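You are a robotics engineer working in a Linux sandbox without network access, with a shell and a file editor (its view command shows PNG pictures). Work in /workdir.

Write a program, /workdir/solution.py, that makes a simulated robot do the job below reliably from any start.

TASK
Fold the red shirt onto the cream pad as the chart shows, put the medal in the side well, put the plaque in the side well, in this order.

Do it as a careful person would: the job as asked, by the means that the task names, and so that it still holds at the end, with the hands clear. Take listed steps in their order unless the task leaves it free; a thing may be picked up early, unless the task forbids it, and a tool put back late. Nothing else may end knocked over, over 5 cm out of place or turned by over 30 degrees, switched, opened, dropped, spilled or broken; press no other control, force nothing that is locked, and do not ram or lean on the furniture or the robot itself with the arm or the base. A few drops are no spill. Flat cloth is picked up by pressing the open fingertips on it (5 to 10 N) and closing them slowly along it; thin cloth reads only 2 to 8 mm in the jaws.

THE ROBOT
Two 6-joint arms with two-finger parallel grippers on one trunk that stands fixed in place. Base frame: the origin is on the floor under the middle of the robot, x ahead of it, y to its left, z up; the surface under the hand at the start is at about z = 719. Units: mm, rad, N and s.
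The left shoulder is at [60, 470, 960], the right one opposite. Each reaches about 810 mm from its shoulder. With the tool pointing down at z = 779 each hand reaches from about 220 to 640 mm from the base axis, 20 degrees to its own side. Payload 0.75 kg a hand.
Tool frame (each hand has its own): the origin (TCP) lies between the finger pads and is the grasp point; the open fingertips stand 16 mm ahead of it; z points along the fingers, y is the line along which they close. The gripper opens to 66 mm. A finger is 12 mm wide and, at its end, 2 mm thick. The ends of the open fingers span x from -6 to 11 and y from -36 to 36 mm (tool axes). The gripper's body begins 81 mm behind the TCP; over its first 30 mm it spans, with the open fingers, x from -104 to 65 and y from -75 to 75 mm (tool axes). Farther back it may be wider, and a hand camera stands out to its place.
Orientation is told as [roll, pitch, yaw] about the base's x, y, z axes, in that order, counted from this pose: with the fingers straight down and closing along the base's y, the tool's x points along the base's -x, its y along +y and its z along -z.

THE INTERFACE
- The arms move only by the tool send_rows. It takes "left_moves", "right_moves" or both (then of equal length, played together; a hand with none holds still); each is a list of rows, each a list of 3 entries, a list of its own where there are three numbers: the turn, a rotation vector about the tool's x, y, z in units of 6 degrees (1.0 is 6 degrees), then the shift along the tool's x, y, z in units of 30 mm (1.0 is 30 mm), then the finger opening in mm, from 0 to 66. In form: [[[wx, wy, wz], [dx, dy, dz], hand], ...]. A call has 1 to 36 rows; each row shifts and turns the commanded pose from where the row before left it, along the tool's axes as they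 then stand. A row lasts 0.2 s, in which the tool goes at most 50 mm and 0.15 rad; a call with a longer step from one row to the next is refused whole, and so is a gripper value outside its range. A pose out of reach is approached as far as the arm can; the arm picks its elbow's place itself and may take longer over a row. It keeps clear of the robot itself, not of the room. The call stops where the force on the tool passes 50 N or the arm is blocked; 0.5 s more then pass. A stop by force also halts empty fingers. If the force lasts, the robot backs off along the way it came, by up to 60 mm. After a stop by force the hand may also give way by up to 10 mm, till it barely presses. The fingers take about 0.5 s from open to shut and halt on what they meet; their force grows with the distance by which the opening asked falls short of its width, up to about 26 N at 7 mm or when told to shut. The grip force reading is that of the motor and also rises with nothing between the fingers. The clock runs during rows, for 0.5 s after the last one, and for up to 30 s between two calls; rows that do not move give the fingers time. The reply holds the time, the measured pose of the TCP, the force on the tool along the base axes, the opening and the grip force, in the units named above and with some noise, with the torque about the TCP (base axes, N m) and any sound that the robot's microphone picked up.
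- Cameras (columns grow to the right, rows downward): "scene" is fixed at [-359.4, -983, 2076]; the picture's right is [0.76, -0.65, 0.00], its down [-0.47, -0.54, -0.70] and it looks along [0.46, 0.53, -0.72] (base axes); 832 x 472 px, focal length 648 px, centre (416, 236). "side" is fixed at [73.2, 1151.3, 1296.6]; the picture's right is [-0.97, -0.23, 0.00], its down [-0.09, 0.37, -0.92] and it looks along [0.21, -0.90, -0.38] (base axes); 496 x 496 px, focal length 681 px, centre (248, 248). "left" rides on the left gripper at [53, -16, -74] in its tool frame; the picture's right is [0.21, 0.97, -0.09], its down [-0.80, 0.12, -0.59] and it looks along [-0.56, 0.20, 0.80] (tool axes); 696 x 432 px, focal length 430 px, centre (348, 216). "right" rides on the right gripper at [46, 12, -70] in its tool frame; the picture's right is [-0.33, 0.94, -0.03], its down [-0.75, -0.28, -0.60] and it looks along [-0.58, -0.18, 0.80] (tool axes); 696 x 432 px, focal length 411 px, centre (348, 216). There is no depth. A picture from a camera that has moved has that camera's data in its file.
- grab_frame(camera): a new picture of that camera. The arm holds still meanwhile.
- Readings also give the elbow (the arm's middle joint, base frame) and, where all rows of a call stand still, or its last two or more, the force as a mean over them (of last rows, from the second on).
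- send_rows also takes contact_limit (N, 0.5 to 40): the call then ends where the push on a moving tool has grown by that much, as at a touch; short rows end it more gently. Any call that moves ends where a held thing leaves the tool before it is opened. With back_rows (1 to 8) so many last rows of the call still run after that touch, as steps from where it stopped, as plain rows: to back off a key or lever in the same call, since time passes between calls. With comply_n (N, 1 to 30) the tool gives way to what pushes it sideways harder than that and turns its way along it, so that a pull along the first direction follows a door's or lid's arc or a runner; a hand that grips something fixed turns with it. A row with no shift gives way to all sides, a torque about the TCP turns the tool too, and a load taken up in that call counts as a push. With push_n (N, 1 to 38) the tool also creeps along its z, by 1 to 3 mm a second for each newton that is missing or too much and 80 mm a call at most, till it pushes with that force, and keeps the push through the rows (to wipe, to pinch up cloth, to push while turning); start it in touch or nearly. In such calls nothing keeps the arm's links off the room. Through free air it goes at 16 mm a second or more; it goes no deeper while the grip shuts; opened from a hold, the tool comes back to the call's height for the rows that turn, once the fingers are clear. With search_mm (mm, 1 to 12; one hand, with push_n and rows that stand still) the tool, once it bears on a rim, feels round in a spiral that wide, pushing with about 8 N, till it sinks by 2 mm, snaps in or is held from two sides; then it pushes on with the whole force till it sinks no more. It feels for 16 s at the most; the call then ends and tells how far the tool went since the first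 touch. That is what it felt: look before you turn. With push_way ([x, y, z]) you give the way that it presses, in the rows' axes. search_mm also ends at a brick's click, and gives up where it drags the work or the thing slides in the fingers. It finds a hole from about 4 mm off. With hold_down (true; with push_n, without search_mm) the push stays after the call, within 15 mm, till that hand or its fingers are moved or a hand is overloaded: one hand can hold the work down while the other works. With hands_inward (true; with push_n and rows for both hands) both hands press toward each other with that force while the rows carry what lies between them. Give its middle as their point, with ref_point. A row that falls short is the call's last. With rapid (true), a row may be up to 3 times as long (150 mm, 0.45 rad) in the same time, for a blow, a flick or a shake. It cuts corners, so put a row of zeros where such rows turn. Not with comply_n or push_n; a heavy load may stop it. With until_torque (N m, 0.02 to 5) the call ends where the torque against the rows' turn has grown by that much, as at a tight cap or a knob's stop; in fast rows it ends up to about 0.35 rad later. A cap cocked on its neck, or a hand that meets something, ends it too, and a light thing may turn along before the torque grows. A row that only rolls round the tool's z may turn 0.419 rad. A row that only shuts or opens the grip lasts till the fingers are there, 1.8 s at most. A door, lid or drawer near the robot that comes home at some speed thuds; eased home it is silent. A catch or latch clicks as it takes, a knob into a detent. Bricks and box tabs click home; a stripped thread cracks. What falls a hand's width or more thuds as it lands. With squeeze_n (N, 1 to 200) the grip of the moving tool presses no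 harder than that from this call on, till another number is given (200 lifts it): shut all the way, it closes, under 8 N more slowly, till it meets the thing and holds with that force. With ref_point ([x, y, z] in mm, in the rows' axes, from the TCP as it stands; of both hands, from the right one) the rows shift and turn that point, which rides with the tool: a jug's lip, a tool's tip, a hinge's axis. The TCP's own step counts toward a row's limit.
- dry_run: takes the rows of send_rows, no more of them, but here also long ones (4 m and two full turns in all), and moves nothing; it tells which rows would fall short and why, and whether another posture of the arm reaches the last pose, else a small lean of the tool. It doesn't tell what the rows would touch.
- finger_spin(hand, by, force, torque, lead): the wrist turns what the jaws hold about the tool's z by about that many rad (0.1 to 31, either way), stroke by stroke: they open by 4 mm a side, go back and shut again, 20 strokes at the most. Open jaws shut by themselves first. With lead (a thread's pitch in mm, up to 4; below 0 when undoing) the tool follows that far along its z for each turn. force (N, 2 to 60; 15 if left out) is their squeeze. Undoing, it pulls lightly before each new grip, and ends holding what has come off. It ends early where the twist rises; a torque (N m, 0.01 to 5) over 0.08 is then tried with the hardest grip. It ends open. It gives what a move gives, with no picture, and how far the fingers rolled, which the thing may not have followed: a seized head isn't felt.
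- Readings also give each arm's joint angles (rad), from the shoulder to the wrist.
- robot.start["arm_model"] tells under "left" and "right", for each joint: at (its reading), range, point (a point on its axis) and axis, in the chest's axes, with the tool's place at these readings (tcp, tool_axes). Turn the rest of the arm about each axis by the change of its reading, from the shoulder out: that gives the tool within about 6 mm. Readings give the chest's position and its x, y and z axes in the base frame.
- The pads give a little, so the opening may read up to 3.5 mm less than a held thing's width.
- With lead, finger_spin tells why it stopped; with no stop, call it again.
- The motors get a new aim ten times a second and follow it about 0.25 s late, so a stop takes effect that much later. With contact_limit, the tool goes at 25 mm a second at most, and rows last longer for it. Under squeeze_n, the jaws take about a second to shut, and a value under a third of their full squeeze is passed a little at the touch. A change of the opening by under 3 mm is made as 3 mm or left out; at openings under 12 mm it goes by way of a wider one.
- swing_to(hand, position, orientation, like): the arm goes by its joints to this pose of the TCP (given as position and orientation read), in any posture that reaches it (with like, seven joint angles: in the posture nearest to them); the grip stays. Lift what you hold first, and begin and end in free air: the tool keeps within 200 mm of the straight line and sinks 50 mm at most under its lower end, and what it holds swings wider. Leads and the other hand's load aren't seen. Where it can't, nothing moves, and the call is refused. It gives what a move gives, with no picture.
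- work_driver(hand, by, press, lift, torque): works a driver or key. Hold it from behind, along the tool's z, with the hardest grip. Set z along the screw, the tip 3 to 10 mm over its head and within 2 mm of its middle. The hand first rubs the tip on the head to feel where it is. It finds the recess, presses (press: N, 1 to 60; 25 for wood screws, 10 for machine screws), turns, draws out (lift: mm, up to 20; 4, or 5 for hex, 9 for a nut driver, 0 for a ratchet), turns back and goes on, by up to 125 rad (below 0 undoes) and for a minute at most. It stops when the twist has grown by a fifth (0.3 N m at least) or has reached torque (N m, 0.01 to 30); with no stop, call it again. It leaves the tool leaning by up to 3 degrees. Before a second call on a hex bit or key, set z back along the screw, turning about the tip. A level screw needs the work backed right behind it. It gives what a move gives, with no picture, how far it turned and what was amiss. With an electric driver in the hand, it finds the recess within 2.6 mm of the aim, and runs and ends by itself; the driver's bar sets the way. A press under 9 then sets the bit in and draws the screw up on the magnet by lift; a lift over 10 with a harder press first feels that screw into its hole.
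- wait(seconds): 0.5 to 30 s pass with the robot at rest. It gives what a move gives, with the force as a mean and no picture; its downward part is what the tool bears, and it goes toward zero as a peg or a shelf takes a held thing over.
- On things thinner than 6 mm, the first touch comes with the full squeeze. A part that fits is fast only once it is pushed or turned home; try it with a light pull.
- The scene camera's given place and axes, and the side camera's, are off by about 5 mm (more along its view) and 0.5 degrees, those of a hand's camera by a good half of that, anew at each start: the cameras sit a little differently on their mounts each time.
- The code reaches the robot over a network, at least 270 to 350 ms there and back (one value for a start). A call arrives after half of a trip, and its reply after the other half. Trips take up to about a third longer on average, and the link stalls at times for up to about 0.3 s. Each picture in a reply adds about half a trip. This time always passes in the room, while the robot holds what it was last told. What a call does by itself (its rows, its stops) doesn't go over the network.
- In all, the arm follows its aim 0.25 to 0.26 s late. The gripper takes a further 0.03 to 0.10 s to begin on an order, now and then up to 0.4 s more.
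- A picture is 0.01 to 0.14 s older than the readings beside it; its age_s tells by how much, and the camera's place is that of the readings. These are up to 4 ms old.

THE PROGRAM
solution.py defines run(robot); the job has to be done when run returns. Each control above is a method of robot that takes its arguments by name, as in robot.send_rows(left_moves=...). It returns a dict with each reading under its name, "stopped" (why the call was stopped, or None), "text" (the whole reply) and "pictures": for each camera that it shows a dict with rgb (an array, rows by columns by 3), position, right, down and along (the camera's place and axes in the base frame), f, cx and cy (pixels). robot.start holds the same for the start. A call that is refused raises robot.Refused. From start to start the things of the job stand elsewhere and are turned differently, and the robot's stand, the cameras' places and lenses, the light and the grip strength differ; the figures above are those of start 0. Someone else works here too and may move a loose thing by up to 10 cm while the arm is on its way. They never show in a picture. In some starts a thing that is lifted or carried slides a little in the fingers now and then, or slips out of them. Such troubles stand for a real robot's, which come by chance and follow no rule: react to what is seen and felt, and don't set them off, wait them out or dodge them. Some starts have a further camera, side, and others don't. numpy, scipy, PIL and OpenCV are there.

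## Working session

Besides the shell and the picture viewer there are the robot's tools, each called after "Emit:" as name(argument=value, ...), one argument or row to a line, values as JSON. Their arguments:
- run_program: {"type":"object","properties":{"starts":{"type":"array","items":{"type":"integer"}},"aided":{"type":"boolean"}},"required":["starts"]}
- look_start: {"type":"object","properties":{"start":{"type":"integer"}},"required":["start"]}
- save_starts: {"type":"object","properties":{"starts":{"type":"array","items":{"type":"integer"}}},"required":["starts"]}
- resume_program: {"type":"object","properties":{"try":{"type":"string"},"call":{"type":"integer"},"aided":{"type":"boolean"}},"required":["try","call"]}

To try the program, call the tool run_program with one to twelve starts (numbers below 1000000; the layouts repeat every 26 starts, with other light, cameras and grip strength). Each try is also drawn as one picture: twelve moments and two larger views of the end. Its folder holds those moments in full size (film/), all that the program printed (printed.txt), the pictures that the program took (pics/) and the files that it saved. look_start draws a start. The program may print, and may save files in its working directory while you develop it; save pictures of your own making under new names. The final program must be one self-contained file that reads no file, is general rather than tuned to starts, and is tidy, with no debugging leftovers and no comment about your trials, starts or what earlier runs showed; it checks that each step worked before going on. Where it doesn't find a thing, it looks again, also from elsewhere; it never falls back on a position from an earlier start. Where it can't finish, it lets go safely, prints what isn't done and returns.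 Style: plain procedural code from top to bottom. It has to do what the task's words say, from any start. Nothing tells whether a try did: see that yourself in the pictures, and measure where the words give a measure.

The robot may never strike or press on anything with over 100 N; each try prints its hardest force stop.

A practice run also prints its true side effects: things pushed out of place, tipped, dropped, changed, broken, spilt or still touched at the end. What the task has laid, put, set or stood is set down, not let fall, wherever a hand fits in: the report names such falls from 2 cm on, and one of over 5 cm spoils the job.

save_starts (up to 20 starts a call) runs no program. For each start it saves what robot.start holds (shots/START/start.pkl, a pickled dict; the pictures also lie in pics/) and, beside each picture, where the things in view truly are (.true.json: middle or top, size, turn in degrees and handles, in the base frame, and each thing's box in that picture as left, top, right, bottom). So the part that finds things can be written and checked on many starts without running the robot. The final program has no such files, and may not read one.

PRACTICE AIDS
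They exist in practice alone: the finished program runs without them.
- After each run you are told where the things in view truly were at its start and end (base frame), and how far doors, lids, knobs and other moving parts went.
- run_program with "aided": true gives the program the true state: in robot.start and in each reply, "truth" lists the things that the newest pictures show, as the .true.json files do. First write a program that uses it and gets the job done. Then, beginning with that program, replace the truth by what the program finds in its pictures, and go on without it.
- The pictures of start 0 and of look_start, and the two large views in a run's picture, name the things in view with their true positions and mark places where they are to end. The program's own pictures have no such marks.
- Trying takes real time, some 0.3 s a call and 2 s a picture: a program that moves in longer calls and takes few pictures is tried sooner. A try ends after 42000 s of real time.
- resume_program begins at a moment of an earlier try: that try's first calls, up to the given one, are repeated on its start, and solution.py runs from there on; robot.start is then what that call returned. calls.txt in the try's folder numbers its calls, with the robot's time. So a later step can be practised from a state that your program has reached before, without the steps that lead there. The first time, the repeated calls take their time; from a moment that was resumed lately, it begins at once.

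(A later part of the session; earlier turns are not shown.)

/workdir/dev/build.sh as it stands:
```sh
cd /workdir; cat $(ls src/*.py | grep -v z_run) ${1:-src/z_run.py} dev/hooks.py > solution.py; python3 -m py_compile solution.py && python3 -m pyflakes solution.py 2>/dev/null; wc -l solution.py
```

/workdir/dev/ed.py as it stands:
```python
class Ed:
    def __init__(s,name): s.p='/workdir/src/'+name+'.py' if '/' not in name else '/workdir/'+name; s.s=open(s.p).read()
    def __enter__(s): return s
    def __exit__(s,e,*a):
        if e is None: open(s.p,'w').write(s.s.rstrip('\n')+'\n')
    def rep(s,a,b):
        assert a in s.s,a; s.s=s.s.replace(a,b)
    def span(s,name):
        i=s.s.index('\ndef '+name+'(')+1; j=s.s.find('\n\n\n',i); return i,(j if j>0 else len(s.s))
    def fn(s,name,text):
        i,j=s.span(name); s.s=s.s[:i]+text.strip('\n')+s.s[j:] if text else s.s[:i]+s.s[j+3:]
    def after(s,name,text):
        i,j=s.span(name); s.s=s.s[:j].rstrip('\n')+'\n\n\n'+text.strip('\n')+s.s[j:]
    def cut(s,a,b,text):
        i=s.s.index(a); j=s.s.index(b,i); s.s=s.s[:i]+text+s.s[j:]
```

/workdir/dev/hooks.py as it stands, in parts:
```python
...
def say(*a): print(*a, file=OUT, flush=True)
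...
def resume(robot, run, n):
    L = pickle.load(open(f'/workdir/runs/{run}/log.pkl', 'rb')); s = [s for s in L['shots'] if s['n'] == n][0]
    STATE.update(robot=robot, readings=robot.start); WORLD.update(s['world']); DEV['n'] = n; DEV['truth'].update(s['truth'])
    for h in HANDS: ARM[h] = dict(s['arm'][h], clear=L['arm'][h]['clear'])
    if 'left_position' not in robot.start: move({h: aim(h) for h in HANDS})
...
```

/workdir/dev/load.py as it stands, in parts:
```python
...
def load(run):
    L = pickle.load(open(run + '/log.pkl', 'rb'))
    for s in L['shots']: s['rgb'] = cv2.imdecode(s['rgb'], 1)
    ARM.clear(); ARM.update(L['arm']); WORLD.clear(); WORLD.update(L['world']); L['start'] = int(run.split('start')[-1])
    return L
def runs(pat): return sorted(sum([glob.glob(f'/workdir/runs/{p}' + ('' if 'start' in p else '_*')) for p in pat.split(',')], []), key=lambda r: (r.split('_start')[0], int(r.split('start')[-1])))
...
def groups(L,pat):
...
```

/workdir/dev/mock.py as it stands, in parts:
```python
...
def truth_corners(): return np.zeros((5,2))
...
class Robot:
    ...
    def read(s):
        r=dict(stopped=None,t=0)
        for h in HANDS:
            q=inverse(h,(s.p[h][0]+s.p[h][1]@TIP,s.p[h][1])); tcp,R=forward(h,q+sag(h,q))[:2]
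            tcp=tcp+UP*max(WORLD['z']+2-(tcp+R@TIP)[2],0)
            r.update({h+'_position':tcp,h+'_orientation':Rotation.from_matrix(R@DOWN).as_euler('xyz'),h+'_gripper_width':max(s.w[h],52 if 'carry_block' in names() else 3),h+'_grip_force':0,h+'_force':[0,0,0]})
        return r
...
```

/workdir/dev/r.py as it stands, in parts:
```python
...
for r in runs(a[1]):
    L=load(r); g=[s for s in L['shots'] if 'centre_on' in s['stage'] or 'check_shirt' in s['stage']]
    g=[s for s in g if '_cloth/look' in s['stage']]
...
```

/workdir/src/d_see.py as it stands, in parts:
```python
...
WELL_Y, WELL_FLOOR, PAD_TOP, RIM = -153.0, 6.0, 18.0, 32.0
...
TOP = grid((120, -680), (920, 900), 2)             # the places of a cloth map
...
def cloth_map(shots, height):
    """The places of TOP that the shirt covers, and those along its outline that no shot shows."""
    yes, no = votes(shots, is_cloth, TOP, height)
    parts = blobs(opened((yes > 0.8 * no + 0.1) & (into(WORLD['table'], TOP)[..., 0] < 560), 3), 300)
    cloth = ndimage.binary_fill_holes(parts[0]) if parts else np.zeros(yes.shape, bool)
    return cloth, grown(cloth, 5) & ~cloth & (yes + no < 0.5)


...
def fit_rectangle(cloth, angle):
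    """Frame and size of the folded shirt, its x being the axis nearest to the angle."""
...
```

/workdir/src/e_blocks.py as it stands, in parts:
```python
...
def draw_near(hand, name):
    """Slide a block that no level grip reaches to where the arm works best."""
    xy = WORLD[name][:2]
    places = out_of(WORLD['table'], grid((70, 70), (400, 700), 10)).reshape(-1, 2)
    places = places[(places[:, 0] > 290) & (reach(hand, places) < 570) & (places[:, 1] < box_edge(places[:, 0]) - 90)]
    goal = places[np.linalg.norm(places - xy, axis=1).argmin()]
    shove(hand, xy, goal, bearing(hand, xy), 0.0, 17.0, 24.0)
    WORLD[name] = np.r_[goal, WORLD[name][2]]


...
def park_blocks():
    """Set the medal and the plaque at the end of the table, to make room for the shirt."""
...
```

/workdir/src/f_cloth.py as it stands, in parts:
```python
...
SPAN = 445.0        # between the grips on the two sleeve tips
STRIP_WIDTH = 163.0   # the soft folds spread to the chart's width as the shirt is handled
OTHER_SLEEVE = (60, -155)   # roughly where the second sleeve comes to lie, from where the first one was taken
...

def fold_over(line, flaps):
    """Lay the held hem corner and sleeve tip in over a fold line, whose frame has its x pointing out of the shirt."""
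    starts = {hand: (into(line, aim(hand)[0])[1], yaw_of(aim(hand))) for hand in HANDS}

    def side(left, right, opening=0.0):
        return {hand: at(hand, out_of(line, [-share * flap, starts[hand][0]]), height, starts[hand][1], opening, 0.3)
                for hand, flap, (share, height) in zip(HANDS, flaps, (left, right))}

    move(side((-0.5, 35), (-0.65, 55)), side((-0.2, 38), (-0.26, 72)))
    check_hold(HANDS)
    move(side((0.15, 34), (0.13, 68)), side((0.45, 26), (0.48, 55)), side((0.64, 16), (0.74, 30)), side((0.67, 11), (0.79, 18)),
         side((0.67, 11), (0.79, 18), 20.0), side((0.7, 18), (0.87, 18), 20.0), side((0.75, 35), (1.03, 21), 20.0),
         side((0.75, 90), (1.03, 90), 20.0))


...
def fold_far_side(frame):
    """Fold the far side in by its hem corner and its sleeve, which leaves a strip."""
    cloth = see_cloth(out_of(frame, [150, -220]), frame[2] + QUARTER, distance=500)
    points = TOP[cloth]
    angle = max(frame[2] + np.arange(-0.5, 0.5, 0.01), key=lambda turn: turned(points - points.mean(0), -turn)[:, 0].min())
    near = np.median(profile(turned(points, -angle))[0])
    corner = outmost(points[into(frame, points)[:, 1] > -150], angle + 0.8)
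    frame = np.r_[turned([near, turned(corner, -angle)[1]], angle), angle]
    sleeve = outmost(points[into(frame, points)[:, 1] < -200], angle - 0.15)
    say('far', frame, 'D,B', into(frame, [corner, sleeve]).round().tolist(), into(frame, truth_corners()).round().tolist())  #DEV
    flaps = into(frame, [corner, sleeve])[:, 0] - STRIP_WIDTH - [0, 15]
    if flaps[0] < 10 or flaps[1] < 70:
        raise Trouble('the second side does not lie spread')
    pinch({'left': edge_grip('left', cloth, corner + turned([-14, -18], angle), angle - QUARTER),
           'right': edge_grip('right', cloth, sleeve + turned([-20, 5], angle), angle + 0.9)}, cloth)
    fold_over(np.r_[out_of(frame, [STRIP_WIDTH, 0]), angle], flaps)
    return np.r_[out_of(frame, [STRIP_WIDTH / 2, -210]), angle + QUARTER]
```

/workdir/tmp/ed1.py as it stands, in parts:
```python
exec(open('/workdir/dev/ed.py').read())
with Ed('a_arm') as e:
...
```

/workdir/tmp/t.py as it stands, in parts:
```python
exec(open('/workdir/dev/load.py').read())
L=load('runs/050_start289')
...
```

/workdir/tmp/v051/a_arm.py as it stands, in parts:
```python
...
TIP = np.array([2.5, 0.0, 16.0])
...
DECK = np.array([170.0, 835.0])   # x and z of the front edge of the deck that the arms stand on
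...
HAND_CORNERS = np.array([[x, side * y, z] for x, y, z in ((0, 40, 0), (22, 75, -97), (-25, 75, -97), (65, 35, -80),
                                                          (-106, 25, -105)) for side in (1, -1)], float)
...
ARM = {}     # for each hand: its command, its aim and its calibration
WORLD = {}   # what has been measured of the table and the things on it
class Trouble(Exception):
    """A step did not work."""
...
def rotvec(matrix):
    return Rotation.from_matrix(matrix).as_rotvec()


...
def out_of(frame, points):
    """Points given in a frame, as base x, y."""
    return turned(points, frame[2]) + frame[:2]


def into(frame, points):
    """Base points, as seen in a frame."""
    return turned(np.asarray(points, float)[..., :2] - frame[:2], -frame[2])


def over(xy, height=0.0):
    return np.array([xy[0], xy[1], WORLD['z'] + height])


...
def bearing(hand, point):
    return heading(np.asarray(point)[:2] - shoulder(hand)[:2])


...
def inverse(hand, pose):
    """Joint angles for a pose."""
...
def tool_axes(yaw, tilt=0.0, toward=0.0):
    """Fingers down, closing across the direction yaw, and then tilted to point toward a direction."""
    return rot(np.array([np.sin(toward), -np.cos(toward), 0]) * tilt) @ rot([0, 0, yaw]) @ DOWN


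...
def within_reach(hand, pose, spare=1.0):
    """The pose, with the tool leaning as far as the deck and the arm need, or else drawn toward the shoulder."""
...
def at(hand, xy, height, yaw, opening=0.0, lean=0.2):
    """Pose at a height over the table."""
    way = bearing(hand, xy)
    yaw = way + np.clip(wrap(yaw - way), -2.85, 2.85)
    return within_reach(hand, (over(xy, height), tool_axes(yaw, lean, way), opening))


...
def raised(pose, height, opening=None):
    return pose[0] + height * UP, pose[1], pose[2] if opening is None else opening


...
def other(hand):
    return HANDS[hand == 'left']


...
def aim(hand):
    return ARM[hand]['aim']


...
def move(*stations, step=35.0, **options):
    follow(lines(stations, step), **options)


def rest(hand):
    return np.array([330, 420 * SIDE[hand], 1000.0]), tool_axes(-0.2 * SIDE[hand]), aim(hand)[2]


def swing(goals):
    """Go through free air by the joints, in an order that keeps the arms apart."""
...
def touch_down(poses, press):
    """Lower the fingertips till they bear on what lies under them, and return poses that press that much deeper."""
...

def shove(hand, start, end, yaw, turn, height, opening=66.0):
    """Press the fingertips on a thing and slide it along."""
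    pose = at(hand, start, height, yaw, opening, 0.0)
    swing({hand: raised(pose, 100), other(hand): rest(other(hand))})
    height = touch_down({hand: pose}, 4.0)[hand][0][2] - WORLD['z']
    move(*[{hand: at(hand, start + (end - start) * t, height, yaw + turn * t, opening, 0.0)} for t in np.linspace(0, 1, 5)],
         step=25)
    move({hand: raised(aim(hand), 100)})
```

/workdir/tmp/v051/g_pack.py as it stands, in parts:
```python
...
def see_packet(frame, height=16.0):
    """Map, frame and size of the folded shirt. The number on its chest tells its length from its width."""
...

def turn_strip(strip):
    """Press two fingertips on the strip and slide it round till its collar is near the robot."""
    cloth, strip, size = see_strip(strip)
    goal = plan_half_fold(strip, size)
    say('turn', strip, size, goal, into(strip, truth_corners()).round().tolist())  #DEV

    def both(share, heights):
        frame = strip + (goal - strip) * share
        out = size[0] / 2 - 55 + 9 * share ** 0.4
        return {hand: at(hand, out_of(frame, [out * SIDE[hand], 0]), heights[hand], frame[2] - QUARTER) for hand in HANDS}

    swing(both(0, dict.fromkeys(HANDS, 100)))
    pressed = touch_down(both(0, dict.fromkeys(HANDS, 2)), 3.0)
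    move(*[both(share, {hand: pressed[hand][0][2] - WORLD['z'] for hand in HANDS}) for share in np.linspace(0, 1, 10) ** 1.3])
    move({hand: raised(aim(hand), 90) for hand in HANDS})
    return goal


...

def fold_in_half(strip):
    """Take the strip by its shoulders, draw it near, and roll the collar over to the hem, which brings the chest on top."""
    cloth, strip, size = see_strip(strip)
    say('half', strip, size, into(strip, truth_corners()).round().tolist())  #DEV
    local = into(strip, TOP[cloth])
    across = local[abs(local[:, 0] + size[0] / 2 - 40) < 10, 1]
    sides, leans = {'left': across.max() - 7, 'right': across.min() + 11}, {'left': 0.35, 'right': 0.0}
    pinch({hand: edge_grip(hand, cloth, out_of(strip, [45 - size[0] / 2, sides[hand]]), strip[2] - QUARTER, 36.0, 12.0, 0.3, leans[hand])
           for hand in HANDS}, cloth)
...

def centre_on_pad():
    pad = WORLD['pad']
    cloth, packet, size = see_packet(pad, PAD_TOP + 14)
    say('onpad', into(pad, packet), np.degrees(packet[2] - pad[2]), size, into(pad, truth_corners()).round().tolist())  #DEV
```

View /workdir/tmp/m.png

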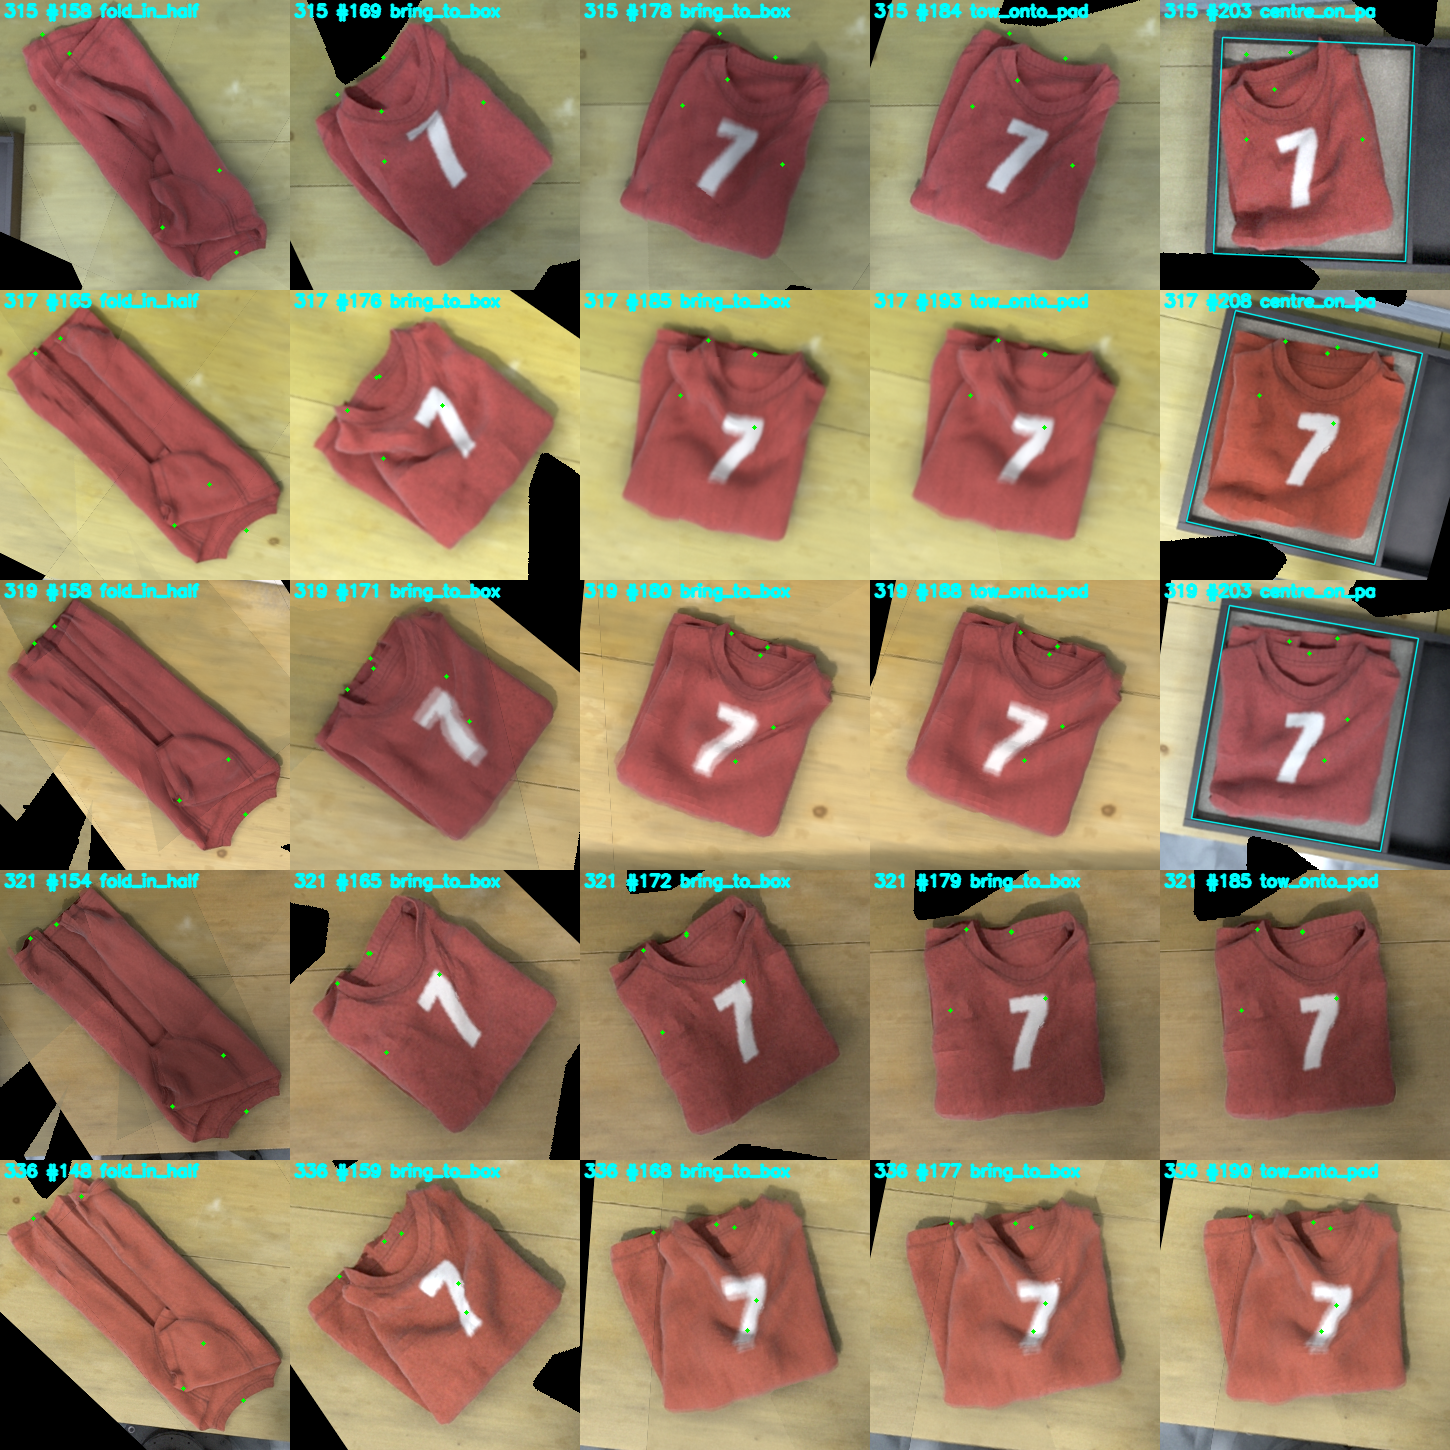

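```bash
cd /workdir && cat > dev/s.py <<'EOF'
# s.py runs: edge profiles of strip and final packet
exec(open('/workdir/dev/load.py').read())
rows=[]
def edges(P,xs): return np.array([[P[abs(P[:,0]-x)<7,1].max(initial=-99),P[abs(P[:,0]-x)<7,1].min(initial=99)] for x in xs])
for r in runs(sys.argv[1]):
    L=load(r); G=groups(L,'centre_on|smooth')
    if not G: continue
    row=[]
    for st in ('turn_strip','fold_in_half'):
        g=groups(L,st)[-1]; WORLD.update(g[-1]['world']); c=cloth_map(g,10)[0]; fr,size=fit_rectangle(c,1.5 if st=='turn_strip' else .8)
        e=edges(into(fr,TOP[c]),(size[0]/2-22,100,0,-100,-160)); row+=list(e[:,0]-e[:,1])
    g=G[-1]; WORLD.update(g[-1]['world']); P=into(WORLD['pad'],TOP[cloth_map(g,PAD_TOP+14)[0]])
    e=edges(P,(80,45,0,-45,-80)); f=edges(P[:,::-1],(65,0,-65))
    row+=[*e[:,0],*e[:,1],*f[:,0],*f[:,1]]; rows.append(row)
    def show(n,row): print(str(n).rjust(4),' | '.join(' '.join('%4d'%v for v in row[a:b]) for a,b in ((0,5),(5,10),(10,15),(15,20),(20,23),(23,26))))
    show(L['start'],row)
show('mean',np.mean(rows,0)); show('sd',np.std(rows,0))
print('     strip widths hem..shoulder | same before half fold | left edge far..near | right edge | far edge l..r | near edge')
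EOF
python3 dev/s.py 049,050,051
```

```text
  10  186  170  167  171  173 |  174  169  166  169  173 |  114  103  108  108  101 | -101 -103  -99  -94  -84 |  110   97   86 | -103  -90  -89
  17  159  156  152  165  154 |  164  158  151  156  156 |  101  103  100  102   86 | -105 -102  -93  -83  -81 |  100  108   89 | -106 -104 -102
 262  176  172  170  180  180 |  181  178  175  182  180 |  102  105  102  102   91 | -103 -101  -95  -91  -89 |   95   90   94 | -114 -114 -112
 264  180  172  174  176  174 |  181  174  171  174  175 |   89  110  108  105   94 | -112 -111 -100  -93  -88 |  100  103   99 | -112 -106  -96
 266  148  154  159  156  164 |  150  154  159  156  167 |   83   94   90   82   73 | -114 -107 -100  -90  -91 |   87  118   93 | -104 -111 -109
 269  178  170  164  185  163 |  174  169  163  180  164 |   74  103   97   93   88 | -113 -111 -104  -95  -89 |   98   88  105 | -118 -121 -125
 271  188  180  178  183  188 |  185  178  177  182  185 |   88  102   97  100   86 | -115 -112 -107 -100  -94 |   97  100  102 | -118 -113 -113
 273  174  172  166  177  178 |  159  165  167  176  180 |   82  102   89   85   91 | -105 -103 -101  -90  -87 |  106  107  108 | -101  -95  -94
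 274  172  170  168  170  180 |  168  171  168  171  178 |   81  105  101   97   89 | -111 -109 -102  -94  -88 |   95   94  115 | -104 -101 -100
 275  184  178  176  183  188 |  184  182  178  184  188 |  117  115  107   99   97 |  -87  -90  -92  -92  -88 |  102  110  115 | -102  -92  -79
 276  176  178  176  180  180 |  180  181  178  179  180 |   94  100   95   92   93 | -104 -103  -98  -92  -92 |  107  102  103 | -112 -108 -109
 278  172  178  176  178  182 |  174  179  177  179  183 |  102  111  106  107  102 | -105 -106  -98  -92  -86 |   96   96   95 | -115 -116 -114
 289  178  167  146  171  185 |  173  174  146  170  185 |  100   98   94   88   84 | -104 -104 -112 -113 -105 |  106  106  101 | -104  -99  -92
 296  169  159  158  169  162 |  169  159  158  162  163 |   98   98   97   94   88 |  -78  -78  -76  -76  -77 |  101  105  109 | -101  -99  -95
 303  162  154  158  166  158 |  164  156  155  160  157 |   92   90   86   85   85 |  -91  -91  -89  -84  -82 |   90  100  118 |  -98  -98  -95
 306  168  164  166  170  178 |  168  168  164  168  177 |  100   97   91   86   89 |  -90  -89  -87  -84  -80 |   96   88   96 | -116 -117 -115
 307  168  166  166  168  170 |  155  161  164  166  171 |   84   82   82   81   83 |  -93  -94  -94  -90  -90 |  106  105  117 | -101  -95  -94
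 308  158  160  156  162  158 |  164  163  158  163  159 |   81   85   85   84   84 |  -91  -90  -87  -84  -79 |   96   96  101 | -114 -119 -117
 309  158  162  162  164  174 |  165  163  163  166  174 |   90   91   87   84   93 |  -97  -98  -92  -88  -82 |   94   93  104 | -109  -98 -102
 310  145  158  162  168  174 |  150  160  161  170  172 |   85   88   83   84   87 |  -92  -96  -93  -88  -85 |  113  106   98 | -103 -107 -113
 311  166  164  162  170  164 |  170  167  161  168  163 |  105  102   98   94   83 |  -90  -94  -92  -89  -85 |   98  106  124 | -101  -97  -92
 315  161  159  161  154  153 |  161  164  160  150  154 |  107  107   99   91   85 |  -55  -67  -77  -83  -90 |   94  109   62 | -118 -103  -91
 317  164  168  168  174  178 |  165  165  166  173  180 |   99   99   97   94   90 | -100 -100  -93  -92  -88 |   98  104  108 | -104 -104 -100
 319  161  167  168  175  183 |  162  167  168  174  180 |  101  102   93   90   91 |  -92  -92  -89  -89  -86 |  102  107  113 | -106 -105  -97
 321  166  164  168  174  176 |  168  164  168  174  178 |   84  102   95   94   85 |  -92  -95  -94  -90  -95 |  103  103  105 | -113 -110 -103
 331  160  160  158  169  156 |  169  157  156  169  156 |   87   88   88   85   89 | -100  -95  -84  -79  -73 |   95   96  110 | -105 -104 -106
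 332  248  210  161  162  168 |  251  231  164  165  165 |  100   99   98   95   92 | -131 -128 -125 -122 -112 |  122  117  106 | -101  -97  -95
 336  169  171  168  172  170 |  166  171  166  173  173 |   86   88   87   89   89 | -114 -124 -112 -107 -103 |   97   94   93 | -107 -115 -114
mean  171  168  165  171  172 |  171  170  165  170  172 |   94   99   95   93   89 |  -99 -100  -96  -92  -88 |  100  102  103 | -107 -105 -102
  sd   17   10    7    7   10 |   17   13    7    8    9 |   10    7    7    7    5 |   13   12   10    9    8 |    7    7   12 |    6    8   10
     strip widths hem..shoulder | same before half fold | left edge far..near | right edge | far edge l..r | near edge
```

```bash
cd /workdir && grep "^#4[0-3]" runs/051_start334/out.txt | cut -c1-120; cat > tmp/e.py <<'EOF'
exec(open('/workdir/dev/ed.py').read())
with Ed('f_cloth') as e:
    e.rep("STRIP_WIDTH = 163.0   # the soft folds spread to the chart's width as the shirt is handled","STRIP_WIDTH = 156.0   # at the hem; the soft folds spread to the chart's width as the shirt is handled")
    e.rep("    flaps = into(frame, [corner, sleeve])[:, 0] - STRIP_WIDTH - [0, 15]\n","    line = np.r_[out_of(frame, [STRIP_WIDTH, 0]), angle + 0.018]\n    flaps = into(line, [corner, sleeve])[:, 0] - [0, 15]\n")
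    e.rep("fold_over(np.r_[out_of(frame, [STRIP_WIDTH, 0]), angle], flaps)","fold_over(line, flaps)")
EOF
python3 tmp/e.py; cat > tmp/main.py <<'EOF'


def run(robot):
    resume(robot, '051_start334', 42)
    for yaw in (0, 0.8, 1.57, 2.3, 3.0, -0.8, -1.57, -2.3):
        for tilt in (0.0, 0.3, 0.55, 0.8):
            R = tool_axes(yaw, tilt, np.pi); last = ARM['right']['command']; rows = []
            for x, h in ((330, 120), (290, 17), (110, 17)):
                tcp = over((x, -370), h) - R @ TIP
                rows.append([(rotvec(last[1].T @ R) / np.radians(6)).tolist(), (last[1].T @ (tcp - last[0]) / 30).tolist(), 12.0]); last = tcp, R
            try:
                r = robot.r.dry_run(right_moves=rows)
                say(yaw, tilt, 'low %d' % ((HAND_CORNERS @ R.T)[2:, 2].min() + 17), inverse('right', (over((180, -370), 17), R)), r['text'][:330].replace('\n', ' '))
            except robot.Refused as e:
                say(yaw, tilt, e)
EOF
sh dev/build.sh tmp/main.py
```

```text
#40 shot 20 right park_blocks/seek_block/look S [[340,-128,728],[399,-110,727],[415,-181,727],[371,6,727],[446,-88,727]]
#41 t76 r106 park_blocks/seek_block/look/swing | r [ 294 -190  334] e[ 1 -1  1] F[-2 -2 -1] w66.0 
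#42 shot 21 right park_blocks/seek_block/look S [[340,-128,728],[399,-110,727],[415,-181,727],[371,6,727],[446,-88,727]]
#43 t82 r112 park_blocks/carry_block/draw_near/shove/swing | r [ 179 -378  129] e[ 0 -2  3] F[2 2 0] w24.5 | l [330 419 
1430 solution.py
```

Emit:
resume_program(
  try="051_start334",
  call=42,
  aided=true,
)

```text
start 334: the program ran to its end; ended at 87 s after 32 calls; force stops 0; side effects: none; picture: runs/053_start334/film.png
truly, at the start (base frame, mm): red shirt middle [394.0, -115.0, 747.0], its own corners (two of the hem, then the upper outer ends) [[340.0, -128.0, 728.0], [399.0, -110.0, 727.0], [415.0, -181.0, 727.0], [371.0, 6.0, 727.0]], the middle of its top edge [446.0, -88.0, 727.0], 22% lying open; medal middle [222.0, -353.0, 735.0], turned -83.0 degrees; side well top [433.0, 174.0, 731.0], turned -95.0 degrees; plaque middle [333.0, -424.0, 735.0], turned 118.0 degrees; shadow box middle [442.0, 284.0, 741.0], turned -95.0 degrees; spray bottle trigger middle [462.0, -787.0, 1091.0], turned to -0.0 degrees (shut 0.0, open 20.0); spray bottle middle [470.0, -822.0, 1000.0], turned -76.0 degrees; pad middle [446.0, 327.0, 739.0]
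truly, at the end (base frame, mm): red shirt middle [394.0, -115.0, 747.0], its own corners (two of the hem, then the upper outer ends) [[340.0, -128.0, 728.0], [399.0, -110.0, 727.0], [415.0, -181.0, 727.0], [371.0, 6.0, 727.0]], the middle of its top edge [446.0, -88.0, 727.0], 22% lying open; medal middle [167.0, -370.0, 735.0], turned -82.0 degrees; side well top [433.0, 174.0, 731.0], turned -95.0 degrees; plaque middle [333.0, -424.0, 735.0], turned 118.0 degrees; pad middle [446.0, 327.0, 739.0]; shadow box middle [442.0, 284.0, 741.0], turned -95.0 degrees
truly, parts that move: spray bottle trigger turns from 0 (shut) to 20 (open) degrees: -0 at the start, -0 to -0 on the way, -0 at the end
```

```bash
cd /workdir && head -2 runs/053_start334/out.txt; sed -E 's/\].*row 3/]/; s/rad.*//' runs/053_start334/out.txt | cut -c1-150
```

```text
0 0.0 low 97 [0.68 0.11 2.81 0.   0.22 0.68] right hand would fall short: row 3 (row 3: the arm would meet the robot's body; short by 126.0 mm and 0.0 rad; no clear posture reaches the last pose from here)
0 0.3 low 85 [0.49 0.24 2.63 0.27 0.56 0.25] right hand would fall short: row 3 (row 3: the arm would meet the robot's body; short by 74.0 mm and 0.0 rad; no clear posture reaches the last pose from here)
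0 0.0 low 97 [0.68 0.11 2.81 0.   0.22 0.68]: the arm would meet the robot's body; short by 126.0 mm and 0.0 
0 0.3 low 85 [0.49 0.24 2.63 0.27 0.56 0.25]: the arm would meet the robot's body; short by 74.0 mm and 0.0 
0 0.55 low 51 [0.4  0.4  2.46 0.28 0.82 0.15]: the arm would meet the robot's body; short by 65.0 mm and 0.0 
0 0.8 low 14 [0.35 0.57 2.3  0.28 1.06 0.11]: the arm would meet the robot's body; short by 56.0 mm and 0.0 
0.8 0.0 low 97 [ 0.7   0.11  2.81  0.    0.22 -0.1 ]: the arm would meet the robot's body; short by 131.0 mm and 0.0 
0.8 0.3 low 88 [ 0.5   0.24  2.62  0.27  0.56 -0.55]: the arm would meet the robot's body; short by 107.0 mm and 0.0 
0.8 0.55 low 58 [ 0.41  0.39  2.46  0.29  0.82 -0.65]: the arm would meet the robot's body; short by 91.0 mm and 0.0 
0.8 0.8 low 24 [ 0.35  0.57  2.3   0.29  1.06 -0.69]: the arm would meet the robot's body; short by 86.0 mm and 0.0 
1.57 0.0 low 97 [ 0.71  0.11  2.81  0.    0.22 -0.86]: the arm would meet the robot's body; short by 143.0 mm and 0.0 
1.57 0.3 low 83 [ 0.51  0.24  2.63  0.28  0.56 -1.32]: the arm would meet the robot's body; short by 108.0 mm and 0.0 
1.57 0.55 low 60 [ 0.41  0.39  2.46  0.29  0.82 -1.41]: the arm would meet the robot's body; short by 97.0 mm and 0.0 
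1.57 0.8 low 30 [ 0.36  0.56  2.3   0.29  1.06 -1.46]: the arm would meet the robot's body; short by 92.0 mm and 0.0 
2.3 0.0 low 96 [ 0.71  0.11  2.82  0.    0.22 -1.59]: the arm would meet the robot's body; short by 137.0 mm and 0.0 
2.3 0.3 low 72 [ 0.51  0.23  2.63  0.28  0.56 -2.05]: the arm would meet the robot's body; short by 108.0 mm and 0.0 
2.3 0.55 low 48 [ 0.41  0.38  2.47  0.29  0.82 -2.14]: the arm would meet the robot's body; short by 91.0 mm and 0.0 
2.3 0.8 low 22 [ 0.36  0.56  2.31  0.29  1.06 -2.19]: the arm would meet the robot's body; short by 84.0 mm and 0.0 
3.0 0.0 low 97 [ 0.71  0.1   2.82  0.    0.21 -2.29]: the arm would meet the robot's body; short by 120.0 mm and 0.0 
3.0 0.3 low 72 [ 0.51  0.23  2.64  0.27  0.56 -2.75]: the arm would meet the robot's body; short by 83.0 mm and 0.0 
3.0 0.55 low 48 [ 0.41  0.38  2.48  0.29  0.82 -2.85]: the arm would meet the robot's body; short by 72.0 mm and 0.0 
3.0 0.8 low 23 [ 0.35  0.55  2.31  0.29  1.06 -2.89]: the arm would meet the robot's body; short by 65.0 mm and 0.0 
-0.8 0.0 low 97 [0.68 0.11 2.82 0.   0.22 1.48]: the arm would meet the robot's body; short by 132.0 mm and 0.0 
-0.8 0.3 low 88 [0.49 0.24 2.63 0.26 0.56 1.04]: the arm would meet the robot's body; short by 107.0 mm and 0.0 
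-0.8 0.55 low 58 [0.4  0.39 2.47 0.28 0.82 0.95]: the arm would meet the robot's body; short by 93.0 mm and 0.0 
-0.8 0.8 low 24 [0.34 0.57 2.3  0.28 1.06 0.9 ]: the arm would meet the robot's body; short by 86.0 mm and 0.0 
-1.57 0.0 low 97 [0.68 0.11 2.82 0.   0.21 2.25]: the arm would meet the robot's body; short by 142.0 mm and 0.0 
-1.57 0.3 low 83 [0.49 0.23 2.64 0.27 0.55 1.81]: the arm would meet the robot's body; short by 107.0 mm and 0.0 
-1.57 0.55 low 60 [0.4  0.39 2.47 0.28 0.82 1.72]: the arm would meet the robot's body; short by 96.0 mm and 0.0 
-1.57 0.8 low 30 [0.34 0.56 2.31 0.28 1.06 1.67]: the arm would meet the robot's body; short by 92.0 mm and 0.0 
-2.3 0.0 low 96 [0.69 0.1  2.83 0.   0.21 2.99]: the arm would meet the robot's body; short by 147.0 mm and 0.0 
-2.3 0.3 low 72 [0.49 0.23 2.64 0.27 0.55 2.54]: the arm would meet the robot's body; short by 109.0 mm and 0.0 
-2.3 0.55 low 48 [0.4  0.38 2.48 0.28 0.82 2.45]: the arm would meet the robot's body; short by 91.0 mm and 0.0 
-2.3 0.8 low 22 [0.34 0.56 2.31 0.28 1.06 2.41]: the arm would meet the robot's body; short by 86.0 mm and 0.0 
```

```bash
cd /workdir && cat > tmp/e.py <<'EOF'
exec(open('/workdir/dev/ed.py').read())
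with Ed('a_arm') as e:
    e.fn('shove','''
def shove(hand, start, end, yaw, turn, height, opening=66.0):
    """Press the fingertips on a thing and slide it along. Near the deck they point toward the robot."""
    def pose(share, z):
        xy = start + (end - start) * share
        inward = np.interp(xy[0] - DECK[0], [20, 100], [0.65, 0])
        return within_reach(hand, (np.r_[xy, z], tool_axes(yaw + turn * share, inward, np.pi), opening))

    first = pose(0, WORLD['z'] + height)
    swing({hand: raised(first, 100), other(hand): rest(other(hand))})
    pressed = touch_down({hand: first}, 4.0)[hand]
    move(*[{hand: pose(share, pressed[0][2])} for share in np.linspace(0, 1, 5)], step=25)
    move({hand: raised(aim(hand), 100)})
''')
with Ed('e_blocks') as e:
    e.rep("    xy = WORLD[name][:2]\n    places = out_of","    xy = np.maximum(WORLD[name][:2], [DECK[0] + 16, -np.inf])\n    places = out_of")
    e.rep("shove(hand, xy, goal, bearing(hand, xy), 0.0, 17.0, 24.0)","shove(hand, xy, goal, bearing(hand, xy) if xy[0] > DECK[0] + 100 else 0.0, 0.0, 17.0, 24.0)")
with Ed('g_pack') as e:
    e.fn('centre_on_pad','''
def smooth_on_pad():
    """Pat down the ridge that the pinch has left, and check how the shirt lies."""
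    pad = WORLD['pad']
    packet = see_packet(pad, PAD_TOP + 14)[1]
    if abs(into(pad, packet)).max() > 45:
        raise Trouble('the shirt is not on the pad')
    pats = [at('left', out_of(packet, xy), PAD_TOP + 7, packet[2], 50.0, 0.0) for xy in itertools.product((20, -15, -45, -70), (-42, 42))]
    swing({'left': raised(pats[0], 80)})
    move(*[{'left': raised(pose, height)} for pose in pats for height in (50, 50, 0, 0, 50)], {'left': raised(pats[-1], 90)})
    _, packet, size = see_packet(pad, PAD_TOP + 14)
    say('onpad', into(pad, packet), np.degrees(packet[2] - pad[2]), size, into(pad, truth_corners()).round().tolist())  #DEV
''')
with Ed('z_run') as e: e.rep('centre_on_pad','smooth_on_pad')
with Ed('dev/r.py') as e: e.rep("'check_shirt' in","'smooth_on' in")
EOF
python3 tmp/e.py; cat > tmp/main.py <<'EOF'


def run(robot):
    resume(robot, '051_start334', 42)
    park_blocks()
EOF
sh dev/build.sh tmp/main.py
```

```text
1431 solution.py
```

Emit:
resume_program(
  try="051_start334",
  call=42,
  aided=true,
)

```text
start 334: the program ran to its end; ended at 194 s after 63 calls; force stops 0; side effects: none; picture: runs/054_start334/film.png
truly, at the start (base frame, mm): red shirt middle [394.0, -115.0, 747.0], its own corners (two of the hem, then the upper outer ends) [[340.0, -128.0, 728.0], [399.0, -110.0, 727.0], [415.0, -181.0, 727.0], [371.0, 6.0, 727.0]], the middle of its top edge [446.0, -88.0, 727.0], 22% lying open; medal middle [222.0, -353.0, 735.0], turned -83.0 degrees; side well top [433.0, 174.0, 731.0], turned -95.0 degrees; plaque middle [333.0, -424.0, 735.0], turned 118.0 degrees; shadow box middle [442.0, 284.0, 741.0], turned -95.0 degrees; spray bottle trigger middle [462.0, -787.0, 1091.0], turned to -0.0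 degrees (shut 0.0, open 20.0); spray bottle middle [470.0, -822.0, 1000.0], turned -76.0 degrees; pad middle [446.0, 327.0, 739.0]
truly, at the end (base frame, mm): red shirt middle [394.0, -115.0, 747.0], its own corners (two of the hem, then the upper outer ends) [[340.0, -128.0, 728.0], [399.0, -110.0, 727.0], [415.0, -181.0, 727.0], [371.0, 6.0, 727.0]], the middle of its top edge [446.0, -88.0, 727.0], 22% lying open; medal middle [284.0, -517.0, 735.0], turned -101.0 degrees; side well top [433.0, 174.0, 731.0], turned -95.0 degrees; plaque middle [381.0, -538.0, 735.0], turned 79.0 degrees; spray bottle trigger middle [462.0, -787.0, 1091.0], turned to -0.0 degrees (shut 0.0, open 20.0); spray bottle middle [470.0, -822.0, 1000.0], turned -76.0 degrees; pad middle [446.0, 327.0, 739.0]; shadow box middle [442.0, 284.0, 741.0], turned -95.0 degrees
truly, parts that move: spray bottle trigger turns from 0 (shut) to 20 (open) degrees: -0 at the start, -0 to -0 on the way, -0 at the end
```

```bash
cd /workdir && grep -v "shot\|look/swing" runs/054_start334/out.txt | sed 's/park_blocks.//; s/right hand out of reach, approached as far as the arm can//' | cut -c1-170 | head -24; grep -c "shot" runs/054_start334/out.txt; sh dev/build.sh; python3 dev/mock.py 2>&1 | tail -14 | cut -c1-200
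```

```text
#55 t104 r29 carry_block/draw_near/shove/swing | r [ 186 -372  118] e[ 0 -2  1] F[ 3  2 -1] w24.5 | l [330 420 276] e[0 0 1] F[ 2 -1  1] w66.0 
#56 t106 r30 carry_block/draw_near/shove/touch_down/move | r [ 183 -372   44] e[-3 -1 -1] F[-1  0  2] w24.5 
#57 t107 r31 carry_block/draw_near/shove/touch_down/move | r [ 190 -368   18] e[ 4  2 -1] F[-1 -1  2] w24.5 
#58 t108 r32 carry_block/draw_near/shove/touch_down/move | r [ 190 -368   14] e[4 2 0] F[-1 -1  5] w24.5 
#59 t109 r33 carry_block/draw_near/shove/touch_down/move | r [ 188 -368   13] e[2 2 4] F[ 1 -2 25] w24.5 
#60 t112 r36 carry_block/draw_near/shove/move | r [ 293 -379    8] e[ 3  1 -1] F[-2  0  2] w24.5 
#61 t113 r37 carry_block/draw_near/shove/move | r [ 297 -380  109] e[ 7  1 -1] F[ 1  0 -2] w24.5 
#74 t141 r68 carry_block/draw_near/shove/swing | r [ 187 -373  118] e[1 0 1] F[ 2  0 -1] w24.5 | l [330 420 276] e[0 0 1] F[ 2 -1  0] w66.0 
#75 t142 r69 carry_block/draw_near/shove/touch_down/move | r [ 182 -374   45] e[-4 -1  0] F[0 0 0] w24.5 
#76 t144 r70 carry_block/draw_near/shove/touch_down/move | r [ 190 -371   19] e[ 4  2 -1] F[-1 -1  7] w24.5 
#77 t144 r71 carry_block/draw_near/shove/touch_down/move | r [ 190 -371   18] e[4 2 4] F[ 0 -2 24] w24.5 
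#78 t147 r74 carry_block/draw_near/shove/move | r [ 299 -376   17] e[9 5 3] F[-3  0 22] w24.5 
#79 t149 r75 carry_block/draw_near/shove/move | r [ 296 -380  113] e[ 6  1 -2] F[ 0  1 -2] w24.5 
#82 t155 r81 carry_block/swing | r [ 248 -382  116] e[0 0 0] F[ 2  1 -1] w66.0 | l [330 420 276] e[0 0 1] F[ 2 -1  1] w66.0 
#84 t157 r83 carry_block/move | r [ 278 -382   38] e[-3 -1 -3] F[0 0 2] w66.0 
#85 t159 r84 carry_block/move | r [ 277 -383    7] e[-4 -2  1] F[-5  2 15] w65.5 
#86 t160 r86 carry_block/move | r [ 278 -383    6] e[-3 -1  0] F[-2  0  1] w47.1 
#87 t163 r89 carry_block/move | r [ 274 -517   24] e[4 0 4] F[0 0 0] w47.1 
#88 t164 r90 carry_block/move | r [ 275 -518    5] e[5 0 2] F[-2  0 24] w47.3 
#89 t166 r92 carry_block/move | r [ 275 -517    5] e[5 0 2] F[0 1 0] w66.0 
#90 t168 r93 carry_block/move | r [ 270 -518  100] e[ 0  0 -3] F[ 0 -1 -2] w66.0 
#95 t180 r107 carry_block/swing | r [ 318 -477  115] e[-1 -1 -1] F[1 0 0] w66.0 | l [330 420 276] e[0 0 2] F[2 0 0] w66.0 
#97 t182 r110 carry_block/move | r [ 341 -455   41] e[-2 -2  0] F[0 0 1] w66.0 
#98 t183 r111 carry_block/move | r [ 339 -453    2] e[-4  1 -4] F[-2  0  1] w66.0 
18
1477 solution.py
0 calls 165 rows 1076 {}
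1 calls 173 rows 1117 {}
2 calls 175 rows 1125 {}
3 calls 166 rows 1056 {'turn_strip short left': -5}
5 calls 173 rows 1122 {}
7 calls 173 rows 1128 {}
10 calls 173 rows 1160 {}
17 calls 172 rows 1133 {'lay_by_sleeves short right': -22}
20 calls 166 rows 1088 {'lay_by_sleeves short right': -48}
22 calls 166 rows 1056 {'turn_strip short left': -7}
24 calls 173 rows 1137 {'lay_by_sleeves short right': -100}
25 calls 165 rows 1072 {}
```

```bash
cd /workdir && sed -i 's/\[DECK\[0\] + 16, -np.inf\]/[DECK[0] + 11, -np.inf]/' src/e_blocks.py && sh dev/build.sh
```

```text
1477 solution.py
```

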